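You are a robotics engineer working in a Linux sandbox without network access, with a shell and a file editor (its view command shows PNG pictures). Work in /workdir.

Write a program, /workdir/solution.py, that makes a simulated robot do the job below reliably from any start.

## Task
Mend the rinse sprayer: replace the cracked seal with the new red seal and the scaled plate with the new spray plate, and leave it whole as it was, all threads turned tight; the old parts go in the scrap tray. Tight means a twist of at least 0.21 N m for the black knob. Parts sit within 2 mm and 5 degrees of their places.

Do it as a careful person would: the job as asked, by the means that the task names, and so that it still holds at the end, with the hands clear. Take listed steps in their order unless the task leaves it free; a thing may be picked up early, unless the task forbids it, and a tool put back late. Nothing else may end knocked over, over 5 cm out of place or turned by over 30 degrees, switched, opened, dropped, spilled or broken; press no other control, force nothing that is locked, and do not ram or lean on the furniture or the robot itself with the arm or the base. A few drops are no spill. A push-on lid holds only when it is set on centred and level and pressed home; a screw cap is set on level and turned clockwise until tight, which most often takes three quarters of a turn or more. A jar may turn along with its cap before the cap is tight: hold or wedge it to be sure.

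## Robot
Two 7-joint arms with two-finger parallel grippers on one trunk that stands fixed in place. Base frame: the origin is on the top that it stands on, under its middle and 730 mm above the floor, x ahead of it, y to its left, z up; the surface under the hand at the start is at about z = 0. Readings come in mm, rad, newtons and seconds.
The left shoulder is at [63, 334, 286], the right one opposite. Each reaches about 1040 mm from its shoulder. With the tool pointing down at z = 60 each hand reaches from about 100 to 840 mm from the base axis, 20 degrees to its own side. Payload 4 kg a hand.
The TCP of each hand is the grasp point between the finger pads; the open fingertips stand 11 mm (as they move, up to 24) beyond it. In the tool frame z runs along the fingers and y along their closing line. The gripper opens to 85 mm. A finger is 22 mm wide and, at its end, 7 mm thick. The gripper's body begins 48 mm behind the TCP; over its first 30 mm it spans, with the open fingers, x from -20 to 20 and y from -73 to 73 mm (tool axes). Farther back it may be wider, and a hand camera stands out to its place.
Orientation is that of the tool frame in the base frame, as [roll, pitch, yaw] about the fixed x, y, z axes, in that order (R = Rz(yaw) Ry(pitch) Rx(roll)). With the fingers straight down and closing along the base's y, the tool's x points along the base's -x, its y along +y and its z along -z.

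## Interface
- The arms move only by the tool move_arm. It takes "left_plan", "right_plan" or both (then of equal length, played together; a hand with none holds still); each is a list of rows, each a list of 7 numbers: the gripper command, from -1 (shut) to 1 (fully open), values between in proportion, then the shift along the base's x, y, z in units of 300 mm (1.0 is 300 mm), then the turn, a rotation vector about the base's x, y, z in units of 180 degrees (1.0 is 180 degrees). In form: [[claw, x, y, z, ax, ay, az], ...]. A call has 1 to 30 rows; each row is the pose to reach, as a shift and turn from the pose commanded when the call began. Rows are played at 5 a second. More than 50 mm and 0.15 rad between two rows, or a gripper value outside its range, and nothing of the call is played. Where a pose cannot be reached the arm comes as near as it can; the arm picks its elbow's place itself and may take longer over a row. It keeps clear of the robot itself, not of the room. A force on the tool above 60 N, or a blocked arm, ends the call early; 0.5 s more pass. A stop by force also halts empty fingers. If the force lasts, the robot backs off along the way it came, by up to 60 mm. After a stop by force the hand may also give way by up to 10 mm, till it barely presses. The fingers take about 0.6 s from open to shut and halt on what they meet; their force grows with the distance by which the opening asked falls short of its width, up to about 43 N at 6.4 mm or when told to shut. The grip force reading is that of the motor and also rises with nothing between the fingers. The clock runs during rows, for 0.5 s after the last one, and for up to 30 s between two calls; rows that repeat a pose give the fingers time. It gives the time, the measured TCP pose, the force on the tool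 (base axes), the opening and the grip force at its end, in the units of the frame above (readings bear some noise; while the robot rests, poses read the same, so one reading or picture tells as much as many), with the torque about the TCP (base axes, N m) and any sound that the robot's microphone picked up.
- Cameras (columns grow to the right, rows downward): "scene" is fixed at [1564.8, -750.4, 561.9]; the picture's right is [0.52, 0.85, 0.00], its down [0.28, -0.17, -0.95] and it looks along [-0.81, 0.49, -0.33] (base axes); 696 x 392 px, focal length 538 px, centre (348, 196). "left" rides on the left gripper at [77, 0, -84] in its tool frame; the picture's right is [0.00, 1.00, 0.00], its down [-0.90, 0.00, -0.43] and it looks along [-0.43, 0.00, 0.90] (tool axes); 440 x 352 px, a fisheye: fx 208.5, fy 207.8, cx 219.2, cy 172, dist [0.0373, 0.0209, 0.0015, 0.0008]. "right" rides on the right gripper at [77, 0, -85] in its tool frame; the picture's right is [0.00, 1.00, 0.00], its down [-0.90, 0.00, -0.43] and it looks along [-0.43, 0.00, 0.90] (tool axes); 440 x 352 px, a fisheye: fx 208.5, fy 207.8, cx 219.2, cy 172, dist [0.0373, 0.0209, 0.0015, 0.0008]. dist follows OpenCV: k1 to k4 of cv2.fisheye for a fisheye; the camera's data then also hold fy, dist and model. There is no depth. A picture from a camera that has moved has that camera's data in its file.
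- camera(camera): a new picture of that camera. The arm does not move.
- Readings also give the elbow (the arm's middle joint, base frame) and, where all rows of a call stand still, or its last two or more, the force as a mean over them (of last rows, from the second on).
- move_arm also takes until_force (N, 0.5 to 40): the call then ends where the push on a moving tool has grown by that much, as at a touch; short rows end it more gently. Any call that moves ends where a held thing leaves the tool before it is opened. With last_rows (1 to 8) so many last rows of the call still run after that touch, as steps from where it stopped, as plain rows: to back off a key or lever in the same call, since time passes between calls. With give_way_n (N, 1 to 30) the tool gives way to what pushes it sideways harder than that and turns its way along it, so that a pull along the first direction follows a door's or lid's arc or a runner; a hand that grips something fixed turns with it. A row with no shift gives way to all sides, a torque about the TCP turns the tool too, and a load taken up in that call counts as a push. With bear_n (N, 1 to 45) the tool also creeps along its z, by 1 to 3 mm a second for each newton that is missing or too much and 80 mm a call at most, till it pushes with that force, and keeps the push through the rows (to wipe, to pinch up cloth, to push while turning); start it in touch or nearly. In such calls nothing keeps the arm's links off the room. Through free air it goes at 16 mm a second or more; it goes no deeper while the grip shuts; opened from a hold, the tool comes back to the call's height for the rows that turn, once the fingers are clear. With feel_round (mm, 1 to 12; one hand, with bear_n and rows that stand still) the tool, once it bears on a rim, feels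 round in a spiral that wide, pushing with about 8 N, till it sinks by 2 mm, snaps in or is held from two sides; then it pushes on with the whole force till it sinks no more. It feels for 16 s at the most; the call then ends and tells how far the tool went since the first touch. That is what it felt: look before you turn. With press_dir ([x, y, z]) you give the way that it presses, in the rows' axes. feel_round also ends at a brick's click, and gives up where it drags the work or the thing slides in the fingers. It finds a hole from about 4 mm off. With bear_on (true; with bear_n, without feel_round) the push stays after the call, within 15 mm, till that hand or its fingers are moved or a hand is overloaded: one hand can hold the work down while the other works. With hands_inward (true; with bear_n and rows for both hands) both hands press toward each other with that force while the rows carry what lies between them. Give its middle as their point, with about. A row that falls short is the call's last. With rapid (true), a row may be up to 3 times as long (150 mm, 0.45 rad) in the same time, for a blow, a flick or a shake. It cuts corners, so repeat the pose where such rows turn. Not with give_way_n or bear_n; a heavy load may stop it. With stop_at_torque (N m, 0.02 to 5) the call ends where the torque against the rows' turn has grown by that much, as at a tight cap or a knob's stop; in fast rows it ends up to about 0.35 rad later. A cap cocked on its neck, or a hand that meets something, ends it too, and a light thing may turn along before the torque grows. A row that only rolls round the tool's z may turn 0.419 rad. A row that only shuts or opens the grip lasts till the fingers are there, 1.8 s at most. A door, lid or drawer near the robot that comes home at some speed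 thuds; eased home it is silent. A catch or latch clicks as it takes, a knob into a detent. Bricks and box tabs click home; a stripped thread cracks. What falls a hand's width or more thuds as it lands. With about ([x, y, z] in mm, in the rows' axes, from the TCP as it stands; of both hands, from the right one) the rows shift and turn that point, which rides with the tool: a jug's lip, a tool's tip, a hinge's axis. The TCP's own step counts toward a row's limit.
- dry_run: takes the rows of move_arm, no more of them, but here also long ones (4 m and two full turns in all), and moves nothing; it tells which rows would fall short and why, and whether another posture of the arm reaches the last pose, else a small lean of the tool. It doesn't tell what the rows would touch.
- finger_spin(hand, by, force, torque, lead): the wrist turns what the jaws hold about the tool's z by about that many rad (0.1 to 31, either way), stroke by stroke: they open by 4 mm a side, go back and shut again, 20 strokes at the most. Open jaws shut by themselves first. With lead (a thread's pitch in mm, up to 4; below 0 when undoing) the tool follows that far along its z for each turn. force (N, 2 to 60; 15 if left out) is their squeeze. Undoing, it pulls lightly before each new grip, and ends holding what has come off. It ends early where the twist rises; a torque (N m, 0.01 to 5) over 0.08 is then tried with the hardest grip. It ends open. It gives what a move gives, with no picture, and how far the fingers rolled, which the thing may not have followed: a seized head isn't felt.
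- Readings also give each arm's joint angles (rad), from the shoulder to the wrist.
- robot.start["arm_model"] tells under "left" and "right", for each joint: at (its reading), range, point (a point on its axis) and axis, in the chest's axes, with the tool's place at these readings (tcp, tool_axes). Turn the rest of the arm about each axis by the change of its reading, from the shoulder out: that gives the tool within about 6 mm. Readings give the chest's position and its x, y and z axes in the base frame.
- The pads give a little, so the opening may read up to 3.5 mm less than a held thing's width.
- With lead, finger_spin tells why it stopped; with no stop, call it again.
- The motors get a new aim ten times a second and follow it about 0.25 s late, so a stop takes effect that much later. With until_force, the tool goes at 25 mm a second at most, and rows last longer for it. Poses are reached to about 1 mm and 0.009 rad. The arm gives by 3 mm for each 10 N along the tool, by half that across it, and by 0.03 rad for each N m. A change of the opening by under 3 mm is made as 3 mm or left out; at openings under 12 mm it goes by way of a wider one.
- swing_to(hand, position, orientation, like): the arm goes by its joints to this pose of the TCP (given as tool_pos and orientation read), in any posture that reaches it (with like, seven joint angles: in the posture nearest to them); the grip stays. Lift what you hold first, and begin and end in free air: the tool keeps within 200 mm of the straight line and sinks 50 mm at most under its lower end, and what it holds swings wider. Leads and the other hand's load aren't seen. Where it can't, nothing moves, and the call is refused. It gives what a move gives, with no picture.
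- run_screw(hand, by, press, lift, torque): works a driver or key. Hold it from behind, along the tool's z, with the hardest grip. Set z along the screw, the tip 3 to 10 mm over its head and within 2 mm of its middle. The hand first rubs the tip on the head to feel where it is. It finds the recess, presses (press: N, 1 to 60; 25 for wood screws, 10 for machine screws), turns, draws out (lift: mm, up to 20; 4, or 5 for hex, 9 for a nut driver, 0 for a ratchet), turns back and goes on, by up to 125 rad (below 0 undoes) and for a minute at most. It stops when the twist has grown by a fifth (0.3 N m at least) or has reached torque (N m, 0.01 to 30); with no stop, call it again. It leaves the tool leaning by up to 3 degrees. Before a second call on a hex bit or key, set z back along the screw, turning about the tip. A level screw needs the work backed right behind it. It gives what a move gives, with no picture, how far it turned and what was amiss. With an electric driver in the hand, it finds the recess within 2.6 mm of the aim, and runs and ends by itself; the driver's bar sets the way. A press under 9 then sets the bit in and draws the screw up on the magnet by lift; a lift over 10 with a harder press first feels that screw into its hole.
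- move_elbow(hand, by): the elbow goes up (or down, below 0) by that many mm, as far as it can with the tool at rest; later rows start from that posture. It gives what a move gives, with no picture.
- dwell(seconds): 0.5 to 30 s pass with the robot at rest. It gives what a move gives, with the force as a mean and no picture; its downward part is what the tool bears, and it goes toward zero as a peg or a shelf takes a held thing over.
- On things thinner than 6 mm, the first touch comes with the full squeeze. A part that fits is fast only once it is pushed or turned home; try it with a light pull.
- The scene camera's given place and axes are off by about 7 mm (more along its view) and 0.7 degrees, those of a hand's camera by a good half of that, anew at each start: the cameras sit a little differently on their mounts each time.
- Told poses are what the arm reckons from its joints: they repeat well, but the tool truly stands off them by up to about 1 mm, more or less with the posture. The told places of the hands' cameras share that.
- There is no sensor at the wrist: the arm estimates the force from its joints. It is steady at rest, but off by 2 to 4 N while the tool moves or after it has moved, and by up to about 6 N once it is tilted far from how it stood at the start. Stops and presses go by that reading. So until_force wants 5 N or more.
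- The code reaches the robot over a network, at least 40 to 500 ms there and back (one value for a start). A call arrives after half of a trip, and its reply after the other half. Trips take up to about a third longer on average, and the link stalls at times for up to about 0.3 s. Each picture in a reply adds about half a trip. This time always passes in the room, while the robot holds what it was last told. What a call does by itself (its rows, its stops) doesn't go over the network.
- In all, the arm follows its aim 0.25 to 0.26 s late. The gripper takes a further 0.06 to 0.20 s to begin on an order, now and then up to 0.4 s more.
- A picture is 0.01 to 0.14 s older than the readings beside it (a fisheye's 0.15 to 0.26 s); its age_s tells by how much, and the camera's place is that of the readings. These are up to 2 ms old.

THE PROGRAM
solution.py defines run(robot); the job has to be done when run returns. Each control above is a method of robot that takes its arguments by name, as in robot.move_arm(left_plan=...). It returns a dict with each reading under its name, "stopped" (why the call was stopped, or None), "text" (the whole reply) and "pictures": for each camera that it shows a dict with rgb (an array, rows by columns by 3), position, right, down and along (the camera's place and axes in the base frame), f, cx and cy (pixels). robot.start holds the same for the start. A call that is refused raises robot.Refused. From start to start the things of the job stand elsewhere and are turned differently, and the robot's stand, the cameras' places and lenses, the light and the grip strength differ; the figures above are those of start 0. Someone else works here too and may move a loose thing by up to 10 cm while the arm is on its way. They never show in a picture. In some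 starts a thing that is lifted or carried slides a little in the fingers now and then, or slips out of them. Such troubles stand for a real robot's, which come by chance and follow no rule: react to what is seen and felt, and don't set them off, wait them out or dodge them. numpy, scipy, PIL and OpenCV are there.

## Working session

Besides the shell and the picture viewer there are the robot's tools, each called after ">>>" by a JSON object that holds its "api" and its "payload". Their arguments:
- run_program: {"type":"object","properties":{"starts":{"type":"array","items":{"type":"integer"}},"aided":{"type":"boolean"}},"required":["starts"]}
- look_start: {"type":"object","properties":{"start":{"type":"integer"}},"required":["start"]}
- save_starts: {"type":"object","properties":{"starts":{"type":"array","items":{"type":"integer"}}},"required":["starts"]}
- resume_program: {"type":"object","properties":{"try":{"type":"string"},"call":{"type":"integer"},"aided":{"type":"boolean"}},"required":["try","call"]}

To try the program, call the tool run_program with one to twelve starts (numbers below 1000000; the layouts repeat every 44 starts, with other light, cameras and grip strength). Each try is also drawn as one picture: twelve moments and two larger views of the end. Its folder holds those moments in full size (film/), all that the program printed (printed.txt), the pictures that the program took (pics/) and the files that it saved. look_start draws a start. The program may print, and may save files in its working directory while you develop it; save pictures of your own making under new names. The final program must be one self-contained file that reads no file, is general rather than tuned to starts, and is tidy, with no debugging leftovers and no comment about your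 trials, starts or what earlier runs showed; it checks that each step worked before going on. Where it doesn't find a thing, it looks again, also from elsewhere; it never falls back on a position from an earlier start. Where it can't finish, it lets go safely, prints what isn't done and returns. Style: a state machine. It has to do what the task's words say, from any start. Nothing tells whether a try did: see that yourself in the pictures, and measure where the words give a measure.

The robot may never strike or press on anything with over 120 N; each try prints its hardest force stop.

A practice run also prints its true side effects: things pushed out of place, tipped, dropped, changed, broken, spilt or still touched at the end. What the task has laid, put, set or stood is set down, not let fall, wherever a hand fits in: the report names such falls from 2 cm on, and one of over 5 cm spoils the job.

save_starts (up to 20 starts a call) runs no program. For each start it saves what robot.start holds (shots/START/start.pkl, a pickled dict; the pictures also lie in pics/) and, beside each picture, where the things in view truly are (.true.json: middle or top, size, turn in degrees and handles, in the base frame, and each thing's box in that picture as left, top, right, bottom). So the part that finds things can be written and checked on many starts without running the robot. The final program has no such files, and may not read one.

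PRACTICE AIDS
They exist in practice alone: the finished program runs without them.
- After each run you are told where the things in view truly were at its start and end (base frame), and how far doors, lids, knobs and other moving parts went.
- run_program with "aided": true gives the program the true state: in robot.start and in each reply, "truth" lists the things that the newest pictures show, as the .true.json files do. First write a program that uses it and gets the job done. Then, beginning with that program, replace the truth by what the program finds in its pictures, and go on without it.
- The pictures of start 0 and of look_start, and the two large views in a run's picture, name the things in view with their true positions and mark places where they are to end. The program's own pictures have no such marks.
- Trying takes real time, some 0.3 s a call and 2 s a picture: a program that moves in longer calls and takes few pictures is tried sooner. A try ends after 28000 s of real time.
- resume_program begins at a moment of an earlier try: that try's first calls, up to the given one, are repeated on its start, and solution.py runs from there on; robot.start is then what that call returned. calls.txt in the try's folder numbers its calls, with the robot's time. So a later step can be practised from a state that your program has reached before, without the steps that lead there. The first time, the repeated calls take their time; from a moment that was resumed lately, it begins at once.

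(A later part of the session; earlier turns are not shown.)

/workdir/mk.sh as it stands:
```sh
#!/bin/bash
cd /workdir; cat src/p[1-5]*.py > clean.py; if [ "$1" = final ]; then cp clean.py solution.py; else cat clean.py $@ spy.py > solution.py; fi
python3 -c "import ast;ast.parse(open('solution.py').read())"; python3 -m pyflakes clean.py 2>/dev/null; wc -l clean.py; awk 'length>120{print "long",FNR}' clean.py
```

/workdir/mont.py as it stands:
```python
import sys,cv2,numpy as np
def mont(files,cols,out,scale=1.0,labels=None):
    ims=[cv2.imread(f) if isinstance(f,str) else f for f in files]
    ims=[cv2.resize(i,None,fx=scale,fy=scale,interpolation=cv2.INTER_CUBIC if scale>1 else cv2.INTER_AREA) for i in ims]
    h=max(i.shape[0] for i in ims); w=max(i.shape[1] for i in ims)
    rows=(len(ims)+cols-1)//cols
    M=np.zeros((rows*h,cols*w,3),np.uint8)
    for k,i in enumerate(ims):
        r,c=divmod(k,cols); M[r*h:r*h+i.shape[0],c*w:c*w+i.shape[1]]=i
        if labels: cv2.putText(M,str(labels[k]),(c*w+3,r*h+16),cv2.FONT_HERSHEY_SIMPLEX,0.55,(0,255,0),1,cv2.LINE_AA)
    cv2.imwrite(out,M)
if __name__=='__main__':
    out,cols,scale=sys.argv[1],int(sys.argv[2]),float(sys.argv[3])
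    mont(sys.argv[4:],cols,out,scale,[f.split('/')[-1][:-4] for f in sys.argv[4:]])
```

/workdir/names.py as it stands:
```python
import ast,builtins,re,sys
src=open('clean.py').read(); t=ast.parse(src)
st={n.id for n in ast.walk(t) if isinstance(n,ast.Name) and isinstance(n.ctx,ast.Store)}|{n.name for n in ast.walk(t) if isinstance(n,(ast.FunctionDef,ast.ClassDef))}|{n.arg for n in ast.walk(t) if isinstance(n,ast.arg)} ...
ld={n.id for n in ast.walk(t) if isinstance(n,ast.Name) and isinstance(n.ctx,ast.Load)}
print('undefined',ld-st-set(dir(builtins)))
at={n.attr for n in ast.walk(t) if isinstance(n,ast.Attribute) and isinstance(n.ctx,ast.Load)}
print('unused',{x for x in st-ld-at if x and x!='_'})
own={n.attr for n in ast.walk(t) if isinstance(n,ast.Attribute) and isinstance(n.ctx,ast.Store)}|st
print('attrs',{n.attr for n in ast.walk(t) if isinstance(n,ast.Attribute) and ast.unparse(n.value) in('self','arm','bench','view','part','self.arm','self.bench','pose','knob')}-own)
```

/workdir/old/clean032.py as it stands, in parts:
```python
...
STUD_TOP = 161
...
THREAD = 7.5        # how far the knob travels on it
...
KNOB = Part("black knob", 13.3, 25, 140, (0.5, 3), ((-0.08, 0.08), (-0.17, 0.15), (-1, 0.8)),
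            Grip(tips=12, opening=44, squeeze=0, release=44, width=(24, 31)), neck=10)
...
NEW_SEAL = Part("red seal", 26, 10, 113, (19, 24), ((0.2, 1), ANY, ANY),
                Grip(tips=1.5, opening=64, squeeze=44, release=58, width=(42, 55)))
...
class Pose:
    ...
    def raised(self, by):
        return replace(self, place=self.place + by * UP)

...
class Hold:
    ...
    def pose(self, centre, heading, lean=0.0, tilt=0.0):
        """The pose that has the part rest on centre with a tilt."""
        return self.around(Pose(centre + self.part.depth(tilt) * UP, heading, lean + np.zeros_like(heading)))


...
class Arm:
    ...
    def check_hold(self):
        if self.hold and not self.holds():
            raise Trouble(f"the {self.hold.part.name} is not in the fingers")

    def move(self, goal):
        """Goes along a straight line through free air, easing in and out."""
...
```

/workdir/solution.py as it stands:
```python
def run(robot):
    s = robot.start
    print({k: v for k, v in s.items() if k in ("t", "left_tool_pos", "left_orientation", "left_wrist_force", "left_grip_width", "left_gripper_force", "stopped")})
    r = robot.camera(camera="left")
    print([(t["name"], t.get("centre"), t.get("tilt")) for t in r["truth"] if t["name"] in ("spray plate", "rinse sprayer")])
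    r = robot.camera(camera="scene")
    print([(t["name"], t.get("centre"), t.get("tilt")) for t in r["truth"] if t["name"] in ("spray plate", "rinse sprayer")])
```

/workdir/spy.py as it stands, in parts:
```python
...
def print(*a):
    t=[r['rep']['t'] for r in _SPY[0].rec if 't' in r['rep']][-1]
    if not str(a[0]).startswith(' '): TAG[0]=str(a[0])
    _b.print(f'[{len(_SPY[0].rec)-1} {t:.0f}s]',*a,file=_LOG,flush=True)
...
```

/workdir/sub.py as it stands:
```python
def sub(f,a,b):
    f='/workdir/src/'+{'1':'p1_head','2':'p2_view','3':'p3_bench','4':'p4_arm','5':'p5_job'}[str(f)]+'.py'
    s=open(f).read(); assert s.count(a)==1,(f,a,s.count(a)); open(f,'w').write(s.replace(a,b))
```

>>> {"api": "resume_program", "payload": {"try": "032_start313", "call": 183, "aided": true}}

```text
start 313: the program ran to its end; ended at 615 s after 2 calls; force stops 0; side effects: spray board is still touched; picture: runs/035_start313/film.png
truly, at the start (base frame, mm): rinse sprayer middle [447.0, -3.0, 85.0], turned 94.0 degrees; red seal middle [654.0, 140.0, 13.0], turned -142.0 degrees; spray plate middle [413.0, 132.0, 14.0], turned 51.0 degrees; blue guard ring middle [447.0, -3.0, 141.0], turned 94.0 degrees; black knob middle [447.0, -3.0, 152.0], turned 94.0 degrees; cracked seal middle [447.0, -3.0, 118.0], turned 94.0 degrees; scaled plate middle [447.0, -3.0, 129.0], turned 94.0 degrees; scrap tray top [500.0, -290.0, 12.0], turned 90.0 degrees; scrap tray middle [500.0, -290.0, 21.0], turned 90.0 degrees; yellow prep board middle [500.0, 10.0, 4.0], turned 90.0 degrees; sprayer leaflet middle [182.0, 15.0, 133.0], turned 93.0 degrees
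truly, at the end (base frame, mm): rinse sprayer middle [447.0, -3.0, 85.0], turned 94.0 degrees; red seal middle [446.0, -2.0, 118.0], turned -163.0 degrees; spray plate middle [353.0, 192.0, 14.0], turned -25.0 degrees; blue guard ring middle [593.0, -104.0, 14.0], turned 69.0 degrees; black knob middle [593.0, -8.0, 21.0], turned -79.0 degrees; cracked seal middle [470.0, -277.0, 17.0], turned 54.0 degrees; scaled plate middle [523.0, -301.0, 18.0], turned 57.0 degrees; scrap tray top [500.0, -290.0, 12.0], turned 90.0 degrees; yellow prep board middle [500.0, 10.0, 4.0], turned 90.0 degrees; sprayer leaflet middle [182.0, 15.0, 133.0], turned 93.0 degrees; teal prep board middle [430.0, 10.0, -226.0], turned 90.0 degrees; brown carton back bottom flap middle [529.0, 85.0, -210.0], turned to 0.0 degrees (shut 90.0, open 0.0); red tape gun middle [432.0, 305.0, -193.0], turned 180.0 degrees; brown carton front bottom flap middle [529.0, -85.0, -220.0], turned to 0.0 degrees (shut 90.0, open 0.0); brown carton left bottom flap middle [525.0, -120.0, -213.0], turned to 0.0 degrees (shut 90.0, open 0.0); scrap tray middle [500.0, -290.0, 21.0], turned 90.0 degrees
truly, parts that move: brown carton back bottom flap turns from 90 (shut) to 0 (open) degrees: 0 at the start, 0 to 0 on the way, 0 at the end; brown carton front bottom flap turns from 90 (shut) to 0 (open) degrees: 0 at the start, 0 to 0 on the way, 0 at the end; brown carton left bottom flap turns from 90 (shut) to 0 (open) degrees: 0 at the start, 0 to 0 on the way, 0 at the end
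{'stopped': None, 't': 614.5, 'left_tool_pos': [389.2, 97.3, 32.0], 'left_orientation': [3.14, -0.002, 1.59], 'left_wrist_force': [0.5, -0.9, 1.2], 'left_grip_width': 0.0, 'left_gripper_force': 37.0}
[('rinse sprayer', [447.0, -3.0, 85.0], 0), ('spray plate', [353.0, 192.0, 14.0], 0)]
[('rinse sprayer', [447.0, -3.0, 85.0], 0), ('spray plate', [353.0, 192.0, 14.0], 0)]
```

>>> {"api": "resume_program", "payload": {"try": "032_start313", "call": 209, "aided": true}}

```text
start 313: the program ran to its end; ended at 672 s after 2 calls; force stops 0; side effects: none; picture: runs/036_start313/film.png
truly, at the start (base frame, mm): rinse sprayer middle [447.0, -3.0, 85.0], turned 94.0 degrees; red seal middle [654.0, 140.0, 13.0], turned -142.0 degrees; spray plate middle [413.0, 132.0, 14.0], turned 51.0 degrees; blue guard ring middle [447.0, -3.0, 141.0], turned 94.0 degrees; black knob middle [447.0, -3.0, 152.0], turned 94.0 degrees; cracked seal middle [447.0, -3.0, 118.0], turned 94.0 degrees; scaled plate middle [447.0, -3.0, 129.0], turned 94.0 degrees; scrap tray top [500.0, -290.0, 12.0], turned 90.0 degrees; scrap tray middle [500.0, -290.0, 21.0], turned 90.0 degrees; yellow prep board middle [500.0, 10.0, 4.0], turned 90.0 degrees; sprayer leaflet middle [182.0, 15.0, 133.0], turned 93.0 degrees
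truly, at the end (base frame, mm): rinse sprayer middle [447.0, -3.0, 85.0], turned 94.0 degrees; red seal middle [446.0, -2.0, 118.0], turned -163.0 degrees; spray plate middle [353.0, 192.0, 14.0], turned -25.0 degrees; blue guard ring middle [593.0, -104.0, 14.0], turned 69.0 degrees; black knob middle [593.0, -8.0, 21.0], turned -79.0 degrees; cracked seal middle [470.0, -277.0, 17.0], turned 54.0 degrees; scaled plate middle [523.0, -301.0, 18.0], turned 57.0 degrees; scrap tray top [500.0, -290.0, 12.0], turned 90.0 degrees; sprayer leaflet middle [182.0, 15.0, 133.0], turned 93.0 degrees; yellow prep board middle [500.0, 10.0, 4.0], turned 90.0 degrees
truly, parts that move: brown carton back bottom flap turns from 90 (shut) to 0 (open) degrees: 0 at the start, 0 to 0 on the way, 0 at the end; brown carton front bottom flap turns from 90 (shut) to 0 (open) degrees: 0 at the start, 0 to 0 on the way, 0 at the end; brown carton left bottom flap turns from 90 (shut) to 0 (open) degrees: 0 at the start, 0 to 0 on the way, 0 at the end
{'stopped': None, 't': 672.0, 'left_tool_pos': [390.5, 97.8, 230.4], 'left_orientation': [-3.141, -0.002, 1.588], 'left_wrist_force': [0.5, -1.0, -0.7], 'left_grip_width': 0.0, 'left_gripper_force': 36.8}
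[('rinse sprayer', [447.0, -3.0, 85.0], 0), ('spray plate', [353.0, 192.0, 14.0], 0)]
[('rinse sprayer', [447.0, -3.0, 85.0], 0), ('spray plate', [353.0, 192.0, 14.0], 0)]
```

```bash
cd /workdir; python3 - <<'E'
from sub import sub
sub(5,'''        arm.move(seated.raised(STUD_TOP + 8 - part.seat - THREAD * (part is KNOB)))
        arm.check_hold()
        for _ in range(3):
''','''        arm.move(seated.raised(STUD_TOP + 12 - part.seat - THREAD * (part is KNOB)))
        arm.check_hold()
        highest = seated.place[2] + (5 if part is NEW_SEAL else 10)  # it may have slid down in the fingers
        for _ in range(3):
''')
sub(5,"            if arm.pose.place[2] < seated.place[2] + 5:\n","            if arm.pose.place[2] < highest:\n")
sub(5,"        if arm.pose.place[2] > seated.place[2] + 5:\n","        if arm.pose.place[2] > highest:\n")
E
./mk.sh final; python3 names.py | head -1; diff old/clean032.py solution.py
```

```text
1489 clean.py
undefined set()
1434c1434
<         arm.move(seated.raised(STUD_TOP + 8 - part.seat - THREAD * (part is KNOB)))
---
>         arm.move(seated.raised(STUD_TOP + 12 - part.seat - THREAD * (part is KNOB)))
1435a1436
>         highest = seated.place[2] + (5 if part is NEW_SEAL else 10)  # it may have slid down in the fingers
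1438c1439
<             if arm.pose.place[2] < seated.place[2] + 5:
---
>             if arm.pose.place[2] < highest:
1441c1442
<         if arm.pose.place[2] > seated.place[2] + 5:
---
>         if arm.pose.place[2] > highest:
```

>>> {"api": "run_program", "payload": {"starts": [324,325,326,327,328,329,330,331,332,333,334,335]}}

```text
start 324: the program ran to its end; ended at 896 s after 237 calls; force stops 0; side effects: none; picture: runs/037_start324/film.png
truly, at the start (base frame, mm): rinse sprayer middle [659.0, 173.0, 85.0], turned 147.0 degrees; red seal middle [309.0, 146.0, 13.0], turned -99.0 degrees; spray plate middle [434.0, 134.0, 14.0], turned 115.0 degrees; blue guard ring middle [659.0, 173.0, 141.0], turned 147.0 degrees; black knob middle [659.0, 173.0, 152.0], turned 147.0 degrees; cracked seal middle [659.0, 173.0, 118.0], turned 147.0 degrees; scaled plate middle [659.0, 173.0, 129.0], turned 147.0 degrees; scrap tray top [883.0, 192.0, 12.0], turned 180.0 degrees; sprayer leaflet middle [556.0, -138.0, 133.0], turned -176.0 degrees
truly, at the end (base frame, mm): rinse sprayer middle [659.0, 173.0, 85.0], turned 147.0 degrees; red seal middle [659.0, 172.0, 118.0], turned -76.0 degrees; spray plate middle [659.0, 172.0, 129.0], turned 127.0 degrees; blue guard ring middle [659.0, 172.0, 141.0], turned 146.0 degrees; black knob middle [659.0, 173.0, 152.0], turned 85.0 degrees; cracked seal middle [903.0, 191.0, 17.0], turned 148.0 degrees; scaled plate middle [840.0, 173.0, 18.0], turned 131.0 degrees; scrap tray top [883.0, 192.0, 12.0], turned 180.0 degrees
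truly, parts that move: brown carton back bottom flap turns from 90 (shut) to 0 (open) degrees: 0 at the start, 0 to 0 on the way, 0 at the end; brown carton front bottom flap turns from 90 (shut) to 0 (open) degrees: 0 at the start, 0 to 0 on the way, 0 at the end; brown carton left bottom flap turns from 90 (shut) to 0 (open) degrees: 0 at the start, 0 to 0 on the way, 0 at the end
survey
calibrate
unscrew: black knob
set aside: black knob
lift off: blue guard ring
set aside: blue guard ring
  the blue guard ring is not in the fingers
search: blue guard ring
examine: blue guard ring
fetch: blue guard ring
set aside: blue guard ring
lift off: scaled plate
scrap: scaled plate
lift off: cracked seal
scrap: cracked seal
fetch: red seal
fit: red seal
fetch: spray plate
fit: spray plate
fetch: blue guard ring
  the blue guard ring is not between the fingers
fetch: blue guard ring
fit: blue guard ring
fetch: black knob
fit: black knob
tighten: black knob
inspect
The sprayer is mended.

start 325: the program ran to its end; ended at 787 s after 195 calls; force stops 0; side effects: none; picture: runs/037_start325/film.png
truly, at the start (base frame, mm): rinse sprayer middle [627.0, 255.0, 85.0], turned 161.0 degrees; red seal middle [358.0, 283.0, 13.0], turned -161.0 degrees; spray plate middle [584.0, 106.0, 14.0], turned 121.0 degrees; blue guard ring middle [627.0, 255.0, 141.0], turned 161.0 degrees; black knob middle [627.0, 255.0, 152.0], turned 161.0 degrees; cracked seal middle [627.0, 255.0, 118.0], turned 161.0 degrees; scaled plate middle [627.0, 255.0, 129.0], turned 161.0 degrees; scrap tray top [918.0, 191.0, 12.0], turned -180.0 degrees; sprayer leaflet middle [492.0, -130.0, 133.0], turned 172.0 degrees; yellow prep board middle [618.0, 190.0, 4.0],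 turned -180.0 degrees
truly, at the end (base frame, mm): rinse sprayer middle [627.0, 255.0, 85.0], turned 161.0 degrees; red seal middle [627.0, 255.0, 118.0], turned -160.0 degrees; spray plate middle [627.0, 255.0, 129.0], turned 136.0 degrees; blue guard ring middle [627.0, 256.0, 141.0], turned 161.0 degrees; black knob middle [627.0, 255.0, 152.0], turned 106.0 degrees; cracked seal middle [942.0, 183.0, 17.0], turned 154.0 degrees; scaled plate middle [868.0, 202.0, 18.0], turned 161.0 degrees; scrap tray top [918.0, 191.0, 12.0], turned -180.0 degrees
truly, parts that move: brown carton back bottom flap turns from 90 (shut) to 0 (open) degrees: 0 at the start, 0 to 0 on the way, 0 at the end; brown carton front bottom flap turns from 90 (shut) to 0 (open) degrees: 0 at the start, 0 to 0 on the way, 0 at the end; brown carton left bottom flap turns from 90 (shut) to 0 (open) degrees: 0 at the start, 0 to 0 on the way, 0 at the end
survey
calibrate
unscrew: black knob
set aside: black knob
lift off: blue guard ring
set aside: blue guard ring
lift off: scaled plate
scrap: scaled plate
lift off: cracked seal
scrap: cracked seal
fetch: red seal
fit: red seal
fetch: spray plate
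fit: spray plate
fetch: blue guard ring
fit: blue guard ring
fetch: black knob
fit: black knob
tighten: black knob
inspect
The sprayer is mended.

start 326: the program ran to its end; ended at 849 s after 211 calls; force stops 0; side effects: none; picture: runs/037_start326/film.png
truly, at the start (base frame, mm): rinse sprayer middle [557.0, -99.0, 85.0], turned 69.0 degrees; red seal middle [644.0, 107.0, 13.0], turned 161.0 degrees; spray plate middle [387.0, -107.0, 14.0], turned -109.0 degrees; blue guard ring middle [557.0, -99.0, 141.0], turned 69.0 degrees; black knob middle [557.0, -99.0, 152.0], turned 69.0 degrees; cracked seal middle [557.0, -99.0, 118.0], turned 69.0 degrees; scaled plate middle [557.0, -99.0, 129.0], turned 69.0 degrees; scrap tray top [489.0, -384.0, 12.0], turned 89.0 degrees; scrap tray middle [489.0, -384.0, 21.0], turned 89.0 degrees; sprayer leaflet middle [165.0, -8.0, 133.0], turned 87.0 degrees; yellow prep board middle [493.0, -84.0, 4.0], turned 89.0 degrees
truly, at the end (base frame, mm): rinse sprayer middle [557.0, -99.0, 85.0], turned 69.0 degrees; red seal middle [557.0, -100.0, 118.0], turned 140.0 degrees; spray plate middle [558.0, -100.0, 129.0], turned -120.0 degrees; blue guard ring middle [557.0, -100.0, 141.0], turned 69.0 degrees; black knob middle [557.0, -99.0, 152.0], turned -174.0 degrees; cracked seal middle [465.0, -409.0, 17.0], turned 61.0 degrees; scaled plate middle [514.0, -373.0, 18.0], turned 39.0 degrees; scrap tray top [489.0, -384.0, 12.0], turned 89.0 degrees; scrap tray middle [489.0, -384.0, 21.0], turned 89.0 degrees
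truly, parts that move: brown carton left bottom flap turns from 90 (shut) to 0 (open) degrees: 0 at the start, 0 to 0 on the way, 0 at the end; brown carton front bottom flap turns from 90 (shut) to 0 (open) degrees: 0 at the start, 0 to 0 on the way, 0 at the end; brown carton back bottom flap turns from 90 (shut) to 0 (open) degrees: 0 at the start, 0 to 0 on the way, 0 at the end
survey
calibrate
unscrew: black knob
set aside: black knob
lift off: blue guard ring
set aside: blue guard ring
lift off: scaled plate
scrap: scaled plate
lift off: cracked seal
scrap: cracked seal
fetch: red seal
fit: red seal
fetch: spray plate
fit: spray plate
fetch: blue guard ring
fit: blue guard ring
fetch: black knob
fit: black knob
tighten: black knob
inspect
The sprayer is mended.

start 327: the program ran to its end; ended at 915 s after 215 calls; force stops 0; side effects: none; picture: runs/037_start327/film.png
truly, at the start (base frame, mm): rinse sprayer middle [570.0, 5.0, 85.0], turned 88.0 degrees; red seal middle [608.0, 300.0, 13.0], turned 95.0 degrees; spray plate middle [461.0, 170.0, 14.0], turned -141.0 degrees; blue guard ring middle [570.0, 5.0, 141.0], turned 88.0 degrees; black knob middle [570.0, 5.0, 152.0], turned 88.0 degrees; cracked seal middle [570.0, 5.0, 118.0], turned 88.0 degrees; scaled plate middle [570.0, 5.0, 129.0], turned 88.0 degrees; scrap tray top [490.0, -273.0, 12.0], turned 89.0 degrees; scrap tray middle [490.0, -273.0, 21.0], turned 89.0 degrees; yellow prep board middle [493.0, 27.0, 4.0], turned 89.0 degrees; sprayer leaflet middle [181.0, 13.0, 133.0], turned 96.0 degrees
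truly, at the end (base frame, mm): rinse sprayer middle [570.0, 5.0, 85.0], turned 88.0 degrees; red seal middle [570.0, 5.0, 118.0], turned 64.0 degrees; spray plate middle [570.0, 5.0, 129.0], turned -153.0 degrees; blue guard ring middle [570.0, 5.0, 141.0], turned 87.0 degrees; black knob middle [570.0, 5.0, 152.0], turned 25.0 degrees; cracked seal middle [484.0, -230.0, 17.0], turned -12.0 degrees; scaled plate middle [513.0, -284.0, 18.0], turned 61.0 degrees; scrap tray top [490.0, -273.0, 12.0], turned 89.0 degrees
survey
calibrate
unscrew: black knob
set aside: black knob
lift off: blue guard ring
set aside: blue guard ring
lift off: scaled plate
scrap: scaled plate
lift off: cracked seal
scrap: cracked seal
fetch: red seal
fit: red seal
fetch: spray plate
fit: spray plate
fetch: blue guard ring
fit: blue guard ring
fetch: black knob
fit: black knob
tighten: black knob
inspect
The sprayer is mended.

start 328: the program ran to its end; ended at 864 s after 225 calls; force stops 0; side effects: none; picture: runs/037_start328/film.png
truly, at the start (base frame, mm): rinse sprayer middle [459.0, 71.0, 85.0], turned 83.0 degrees; red seal middle [589.0, 71.0, 13.0], turned 75.0 degrees; spray plate middle [654.0, 216.0, 14.0], turned -170.0 degrees; blue guard ring middle [459.0, 71.0, 141.0], turned 83.0 degrees; black knob middle [459.0, 71.0, 152.0], turned 83.0 degrees; cracked seal middle [459.0, 71.0, 118.0], turned 83.0 degrees; scaled plate middle [459.0, 71.0, 129.0], turned 83.0 degrees; scrap tray top [500.0, -290.0, 12.0], turned 90.0 degrees; scrap tray middle [500.0, -290.0, 21.0], turned 90.0 degrees; sprayer leaflet middle [206.0, 33.0, 133.0], turned 90.0 degrees; yellow prep board middle [500.0, 10.0, 4.0], turned 90.0 degrees
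truly, at the end (base frame, mm): rinse sprayer middle [459.0, 71.0, 85.0], turned 83.0 degrees; red seal middle [458.0, 70.0, 118.0], turned 63.0 degrees; spray plate middle [459.0, 71.0, 129.0], turned 168.0 degrees; blue guard ring middle [459.0, 71.0, 141.0], turned 83.0 degrees; black knob middle [459.0, 71.0, 152.0], turned -154.0 degrees; cracked seal middle [475.0, -259.0, 17.0], turned 11.0 degrees; scaled plate middle [523.0, -301.0, 18.0], turned 38.0 degrees; scrap tray top [500.0, -290.0, 12.0], turned 90.0 degrees
truly, parts that move: brown carton back wall turns from 90 (shut) to 0 (open) degrees: 178 at the start, 178 to 178 on the way, 178 at the end; brown carton right wall turns from 90 (shut) to 0 (open) degrees: 2 at the start, 2 to 2 on the way, 2 at the end; brown carton back bottom flap turns from 90 (shut) to 0 (open) degrees: 0 at the start, 0 to 0 on the way, 0 at the end; brown carton right bottom flap turns from 90 (shut) to 0 (open) degrees: -0 at the start, -0 to -0 on the way, -0 at the end; brown carton left wall turns from 90 (shut) to 0 (open) degrees: 2 at the start, 2 to 2 on the way, 2 at the end; brown carton front bottom flap turns from 90 (shut) to 0 (open) degrees: 0 at the start, 0 to 0 on the way, 0 at the end; brown carton left bottom flap turns from 90 (shut) to 0 (open) degrees: 0 at the start, 0 to 0 on the way, 0 at the end
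survey
calibrate
unscrew: black knob
set aside: black knob
lift off: blue guard ring
set aside: blue guard ring
lift off: scaled plate
scrap: scaled plate
lift off: cracked seal
scrap: cracked seal
fetch: red seal
fit: red seal
fetch: spray plate
fit: spray plate
fetch: blue guard ring
  the fingers met something above the blue guard ring
fetch: blue guard ring
fit: blue guard ring
fetch: black knob
fit: black knob
tighten: black knob
inspect
The sprayer is mended.

start 329: the program ran to its end; ended at 819 s after 215 calls; force stops 0; side effects: none; picture: runs/037_start329/film.png
truly, at the start (base frame, mm): rinse sprayer middle [460.0, 37.0, 85.0], turned 141.0 degrees; red seal middle [628.0, 260.0, 13.0], turned 8.0 degrees; spray plate middle [437.0, 238.0, 14.0], turned 89.0 degrees; blue guard ring middle [460.0, 37.0, 141.0], turned 141.0 degrees; black knob middle [460.0, 37.0, 152.0], turned 141.0 degrees; cracked seal middle [460.0, 37.0, 118.0], turned 141.0 degrees; scaled plate middle [460.0, 37.0, 129.0], turned 141.0 degrees; scrap tray top [492.0, -212.0, 12.0], turned 90.0 degrees; sprayer leaflet middle [185.0, -1.0, 133.0], turned 87.0 degrees; scrap tray middle [492.0, -212.0, 21.0], turned 90.0 degrees; yellow prep board middle [491.0, 88.0, 4.0], turned 90.0 degrees
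truly, at the end (base frame, mm): rinse sprayer middle [459.0, 36.0, 85.0], turned 141.0 degrees; red seal middle [460.0, 37.0, 118.0], turned -22.0 degrees; spray plate middle [459.0, 37.0, 129.0], turned 66.0 degrees; blue guard ring middle [459.0, 37.0, 141.0], turned 140.0 degrees; black knob middle [459.0, 36.0, 152.0], turned -95.0 degrees; cracked seal middle [486.0, -170.0, 17.0], turned 173.0 degrees; scaled plate middle [516.0, -224.0, 18.0], turned 103.0 degrees; scrap tray top [492.0, -212.0, 12.0], turned 90.0 degrees
survey
calibrate
unscrew: black knob
set aside: black knob
lift off: blue guard ring
set aside: blue guard ring
lift off: scaled plate
scrap: scaled plate
lift off: cracked seal
scrap: cracked seal
fetch: red seal
fit: red seal
fetch: spray plate
fit: spray plate
fetch: blue guard ring
fit: blue guard ring
fetch: black knob
fit: black knob
tighten: black knob
inspect
The sprayer is mended.

start 330: the program ran to its end; ended at 821 s after 214 calls; force stops 0; side effects: none; picture: runs/037_start330/film.png
truly, at the start (base frame, mm): rinse sprayer middle [543.0, 7.0, 85.0], turned 100.0 degrees; red seal middle [653.0, 194.0, 13.0], turned -135.0 degrees; spray plate middle [420.0, 96.0, 14.0], turned -77.0 degrees; blue guard ring middle [543.0, 7.0, 141.0], turned 100.0 degrees; black knob middle [543.0, 7.0, 152.0], turned 100.0 degrees; cracked seal middle [543.0, 7.0, 118.0], turned 100.0 degrees; scaled plate middle [543.0, 7.0, 129.0], turned 100.0 degrees; scrap tray top [500.0, -290.0, 12.0], turned 90.0 degrees; scrap tray middle [500.0, -290.0, 21.0], turned 90.0 degrees; sprayer leaflet middle [201.0, 11.0, 133.0], turned 89.0 degrees; yellow prep board middle [500.0, 10.0, 4.0], turned 90.0 degrees
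truly, at the end (base frame, mm): rinse sprayer middle [543.0, 7.0, 85.0], turned 100.0 degrees; red seal middle [544.0, 7.0, 118.0], turned -155.0 degrees; spray plate middle [543.0, 8.0, 129.0], turned -61.0 degrees; blue guard ring middle [544.0, 8.0, 141.0], turned 100.0 degrees; black knob middle [543.0, 7.0, 152.0], turned 20.0 degrees; cracked seal middle [476.0, -266.0, 17.0], turned 46.0 degrees; scaled plate middle [525.0, -302.0, 18.0], turned 64.0 degrees; scrap tray top [500.0, -290.0, 12.0], turned 90.0 degrees
survey
calibrate
unscrew: black knob
set aside: black knob
lift off: blue guard ring
set aside: blue guard ring
lift off: scaled plate
scrap: scaled plate
lift off: cracked seal
scrap: cracked seal
fetch: red seal
fit: red seal
fetch: spray plate
fit: spray plate
fetch: blue guard ring
fit: blue guard ring
fetch: black knob
fit: black knob
tighten: black knob
inspect
The sprayer is mended.

start 331: the program ran to its end; ended at 792 s after 191 calls; force stops 0; side effects: none; picture: runs/037_start331/film.png
truly, at the start (base frame, mm): rinse sprayer middle [531.0, -159.0, 85.0], turned 110.0 degrees; red seal middle [411.0, 100.0, 13.0], turned 164.0 degrees; spray plate middle [495.0, 22.0, 14.0], turned 151.0 degrees; blue guard ring middle [531.0, -159.0, 141.0], turned 110.0 degrees; black knob middle [531.0, -159.0, 152.0], turned 110.0 degrees; cracked seal middle [531.0, -159.0, 118.0], turned 110.0 degrees; scaled plate middle [531.0, -159.0, 129.0], turned 110.0 degrees; scrap tray top [500.0, -390.0, 12.0], turned 90.0 degrees; scrap tray middle [500.0, -390.0, 21.0], turned 90.0 degrees; sprayer leaflet middle [187.0, 18.0, 133.0], turned 93.0 degrees; yellow prep board middle [500.0, -90.0, 4.0], turned 90.0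 degrees
truly, at the end (base frame, mm): rinse sprayer middle [531.0, -159.0, 85.0], turned 110.0 degrees; red seal middle [531.0, -158.0, 118.0], turned 135.0 degrees; spray plate middle [531.0, -159.0, 129.0], turned 133.0 degrees; blue guard ring middle [531.0, -159.0, 141.0], turned 109.0 degrees; black knob middle [531.0, -159.0, 152.0], turned -130.0 degrees; cracked seal middle [469.0, -402.0, 17.0], turned 89.0 degrees; scaled plate middle [524.0, -382.0, 18.0], turned 84.0 degrees; scrap tray top [500.0, -390.0, 12.0], turned 90.0 degrees; scrap tray middle [500.0, -390.0, 21.0], turned 90.0 degrees
survey
calibrate
unscrew: black knob
set aside: black knob
lift off: blue guard ring
set aside: blue guard ring
lift off: scaled plate
scrap: scaled plate
lift off: cracked seal
scrap: cracked seal
fetch: red seal
fit: red seal
fetch: spray plate
fit: spray plate
fetch: blue guard ring
fit: blue guard ring
fetch: black knob
fit: black knob
tighten: black knob
inspect
The sprayer is mended.

start 332: the program ran to its end; ended at 860 s after 234 calls; force stops 0; side effects: none; picture: runs/037_start332/film.png
truly, at the start (base frame, mm): rinse sprayer middle [598.0, -157.0, 85.0], turned 3.0 degrees; red seal middle [824.0, -251.0, 13.0], turned 36.0 degrees; spray plate middle [772.0, -349.0, 14.0], turned -160.0 degrees; blue guard ring middle [598.0, -157.0, 141.0], turned 3.0 degrees; black knob middle [598.0, -157.0, 152.0], turned 3.0 degrees; cracked seal middle [598.0, -157.0, 118.0], turned 3.0 degrees; scaled plate middle [598.0, -157.0, 129.0], turned 3.0 degrees; scrap tray top [333.0, -197.0, 12.0], turned 0.0 degrees; sprayer leaflet middle [609.0, 138.0, 133.0], turned 13.0 degrees; scrap tray middle [333.0, -197.0, 21.0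], turned 0.0 degrees; yellow prep board middle [633.0, -197.0, 4.0], turned 0.0 degrees
truly, at the end (base frame, mm): rinse sprayer middle [598.0, -157.0, 85.0], turned 3.0 degrees; red seal middle [597.0, -157.0, 118.0], turned 47.0 degrees; spray plate middle [598.0, -157.0, 129.0], turned -140.0 degrees; blue guard ring middle [597.0, -157.0, 141.0], turned 2.0 degrees; black knob middle [598.0, -157.0, 152.0], turned -52.0 degrees; cracked seal middle [376.0, -203.0, 17.0], turned -2.0 degrees; scaled plate middle [320.0, -172.0, 18.0], turned 70.0 degrees; scrap tray top [333.0, -197.0, 12.0], turned 0.0 degrees
survey
calibrate
unscrew: black knob
set aside: black knob
lift off: blue guard ring
set aside: blue guard ring
lift off: scaled plate
scrap: scaled plate
lift off: cracked seal
scrap: cracked seal
fetch: red seal
set aside: red seal
fetch: red seal
fit: red seal
fetch: spray plate
set aside: spray plate
fetch: spray plate
fit: spray plate
fetch: blue guard ring
fit: blue guard ring
fetch: black knob
fit: black knob
tighten: black knob
inspect
The sprayer is mended.

start 333: the program ran to its end; ended at 830 s after 224 calls; force stops 0; side effects: none; picture: runs/037_start333/film.png
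truly, at the start (base frame, mm): rinse sprayer middle [489.0, 77.0, 85.0], turned 96.0 degrees; red seal middle [605.0, 244.0, 13.0], turned -174.0 degrees; spray plate middle [506.0, 213.0, 14.0], turned 10.0 degrees; blue guard ring middle [489.0, 77.0, 141.0], turned 96.0 degrees; black knob middle [489.0, 77.0, 152.0], turned 96.0 degrees; cracked seal middle [489.0, 77.0, 118.0], turned 96.0 degrees; scaled plate middle [489.0, 77.0, 129.0], turned 96.0 degrees; scrap tray top [495.0, -275.0, 12.0], turned 90.0 degrees; scrap tray middle [495.0, -275.0, 21.0], turned 90.0 degrees; yellow prep board middle [495.0, 25.0, 4.0], turned 90.0 degrees; sprayer leaflet middle [181.0, -3.0, 133.0], turned 87.0 degrees
truly, at the end (base frame, mm): rinse sprayer middle [489.0, 77.0, 85.0], turned 96.0 degrees; red seal middle [489.0, 77.0, 118.0], turned 164.0 degrees; spray plate middle [489.0, 77.0, 129.0], turned -9.0 degrees; blue guard ring middle [489.0, 77.0, 141.0], turned 96.0 degrees; black knob middle [489.0, 77.0, 152.0], turned -150.0 degrees; cracked seal middle [489.0, -233.0, 17.0], turned -15.0 degrees; scaled plate middle [519.0, -286.0, 18.0], turned 58.0 degrees; scrap tray top [495.0, -275.0, 12.0], turned 90.0 degrees
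truly, parts that move: brown carton back wall turns from 90 (shut) to 0 (open) degrees: 178 at the start, 178 to 178 on the way, 178 at the end; brown carton back bottom flap turns from 90 (shut) to 0 (open) degrees: 0 at the start, 0 to 0 on the way, 0 at the end; brown carton right bottom flap turns from 90 (shut) to 0 (open) degrees: -0 at the start, -0 to -0 on the way, -0 at the end; brown carton left wall turns from 90 (shut) to 0 (open) degrees: 2 at the start, 2 to 2 on the way, 2 at the end; brown carton front bottom flap turns from 90 (shut) to 0 (open) degrees: 0 at the start, 0 to 0 on the way, 0 at the end; brown carton left bottom flap turns from 90 (shut) to 0 (open) degrees: 0 at the start, 0 to 0 on the way, 0 at the end
survey
calibrate
unscrew: black knob
set aside: black knob
lift off: blue guard ring
set aside: blue guard ring
lift off: scaled plate
scrap: scaled plate
lift off: cracked seal
scrap: cracked seal
fetch: red seal
fit: red seal
fetch: spray plate
  the spray plate is not between the fingers
fetch: spray plate
fit: spray plate
fetch: blue guard ring
fit: blue guard ring
fetch: black knob
fit: black knob
tighten: black knob
inspect
The sprayer is mended.

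start 334: the program ran to its end; ended at 820 s after 208 calls; force stops 0; side effects: none; picture: runs/037_start334/film.png
truly, at the start (base frame, mm): rinse sprayer middle [441.0, -71.0, 85.0], turned 78.0 degrees; red seal middle [575.0, 117.0, 13.0], turned -62.0 degrees; spray plate middle [569.0, 208.0, 14.0], turned 41.0 degrees; blue guard ring middle [441.0, -71.0, 141.0], turned 78.0 degrees; black knob middle [441.0, -71.0, 152.0], turned 78.0 degrees; cracked seal middle [441.0, -71.0, 118.0], turned 78.0 degrees; scaled plate middle [441.0, -71.0, 129.0], turned 78.0 degrees; scrap tray top [500.0, -290.0, 12.0], turned 90.0 degrees; sprayer leaflet middle [173.0, -25.0, 133.0], turned 87.0 degrees; yellow prep board middle [500.0, 10.0, 4.0], turned 90.0 degrees
truly, at the end (base frame, mm): rinse sprayer middle [441.0, -71.0, 85.0], turned 78.0 degrees; red seal middle [441.0, -71.0, 118.0], turned -77.0 degrees; spray plate middle [441.0, -71.0, 129.0], turned 7.0 degrees; blue guard ring middle [442.0, -71.0, 141.0], turned 77.0 degrees; black knob middle [441.0, -71.0, 152.0], turned -178.0 degrees; cracked seal middle [494.0, -247.0, 17.0], turned -17.0 degrees; scaled plate middle [524.0, -302.0, 18.0], turned 47.0 degrees; scrap tray top [500.0, -290.0, 12.0], turned 90.0 degrees
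survey
calibrate
unscrew: black knob
set aside: black knob
lift off: blue guard ring
set aside: blue guard ring
lift off: scaled plate
scrap: scaled plate
lift off: cracked seal
scrap: cracked seal
fetch: red seal
fit: red seal
fetch: spray plate
fit: spray plate
fetch: blue guard ring
fit: blue guard ring
fetch: black knob
fit: black knob
tighten: black knob
inspect
The sprayer is mended.

start 335: the program ran to its end; ended at 831 s after 197 calls; force stops 0; side effects: none; picture: runs/037_start335/film.png
truly, at the start (base frame, mm): rinse sprayer middle [602.0, 126.0, 85.0], turned 161.0 degrees; red seal middle [369.0, 316.0, 13.0], turned 113.0 degrees; spray plate middle [321.0, 184.0, 14.0], turned -116.0 degrees; blue guard ring middle [602.0, 126.0, 141.0], turned 161.0 degrees; black knob middle [602.0, 126.0, 152.0], turned 161.0 degrees; cracked seal middle [602.0, 126.0, 118.0], turned 161.0 degrees; scaled plate middle [602.0, 126.0, 129.0], turned 161.0 degrees; scrap tray top [890.0, 200.0, 12.0], turned 180.0 degrees; sprayer leaflet middle [659.0, -123.0, 133.0], turned 173.0 degrees; yellow prep board middle [590.0, 200.0, 4.0], turned 180.0 degrees
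truly, at the end (base frame, mm): rinse sprayer middle [602.0, 126.0, 85.0], turned 161.0 degrees; red seal middle [601.0, 126.0, 118.0], turned 97.0 degrees; spray plate middle [601.0, 126.0, 129.0], turned -108.0 degrees; blue guard ring middle [602.0, 126.0, 141.0], turned 161.0 degrees; black knob middle [602.0, 126.0, 152.0], turned 99.0 degrees; cracked seal middle [910.0, 204.0, 17.0], turned 172.0 degrees; scaled plate middle [843.0, 181.0, 18.0], turned 150.0 degrees; scrap tray top [890.0, 200.0, 12.0], turned 180.0 degrees
survey
calibrate
unscrew: black knob
set aside: black knob
lift off: blue guard ring
set aside: blue guard ring
lift off: scaled plate
scrap: scaled plate
lift off: cracked seal
scrap: cracked seal
fetch: red seal
fit: red seal
fetch: spray plate
fit: spray plate
fetch: blue guard ring
fit: blue guard ring
fetch: black knob
fit: black knob
tighten: black knob
inspect
The sprayer is mended.
```

```bash
cd /workdir; cp solution.py old/clean037.py; cmp solution.py runs/037_start324/solution.py && echo same-as-tested; grep -n -i -E "debug|trial|todo|pickle|open\(|truth" solution.py; python3 - <<'E'
import cv2,glob,rr
from mont import mont
ims=[];lab=[]
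for d in sorted(glob.glob('runs/037_*')):
    im=cv2.imread(d+'/film.png'); ims.append(im[620:980,0:640]); lab.append(d[-3:])
mont(ims,3,'v/a.png',0.75,lab)
rec=rr.R('033_start313')
for r in [r for r in rec if r['name']=='finger_spin'][-2:]: print(r['rep']['stopped'], r['rep']['fingers rolled'], r['rep']['right_wrist_torque'], r['rep']['left_wrist_torque'])
E
```

```text
same-as-tested
the twist at the wrist rose to the torque asked for 2.321 [-0.24, 0.09, 0.01] [-0.07, 0.07, 0.0]
the twist at the wrist rose to the torque asked for 0.017 [-0.28, -0.08, 0.14] [-0.05, 0.06, 0.01]
```

View /workdir/v/a.png

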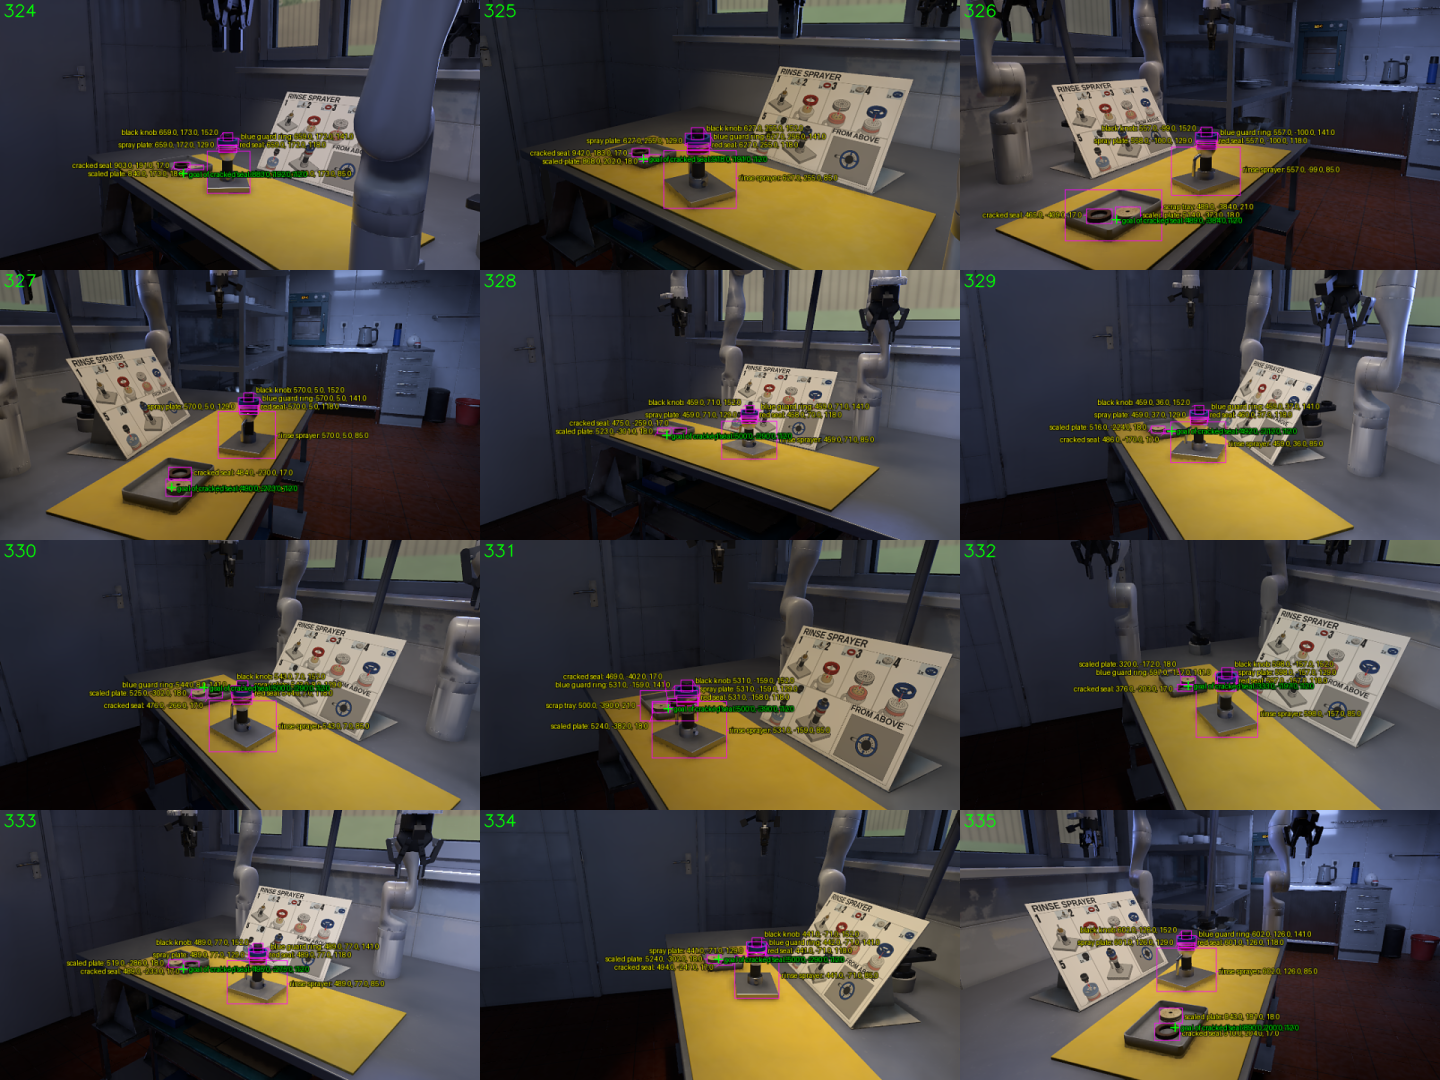

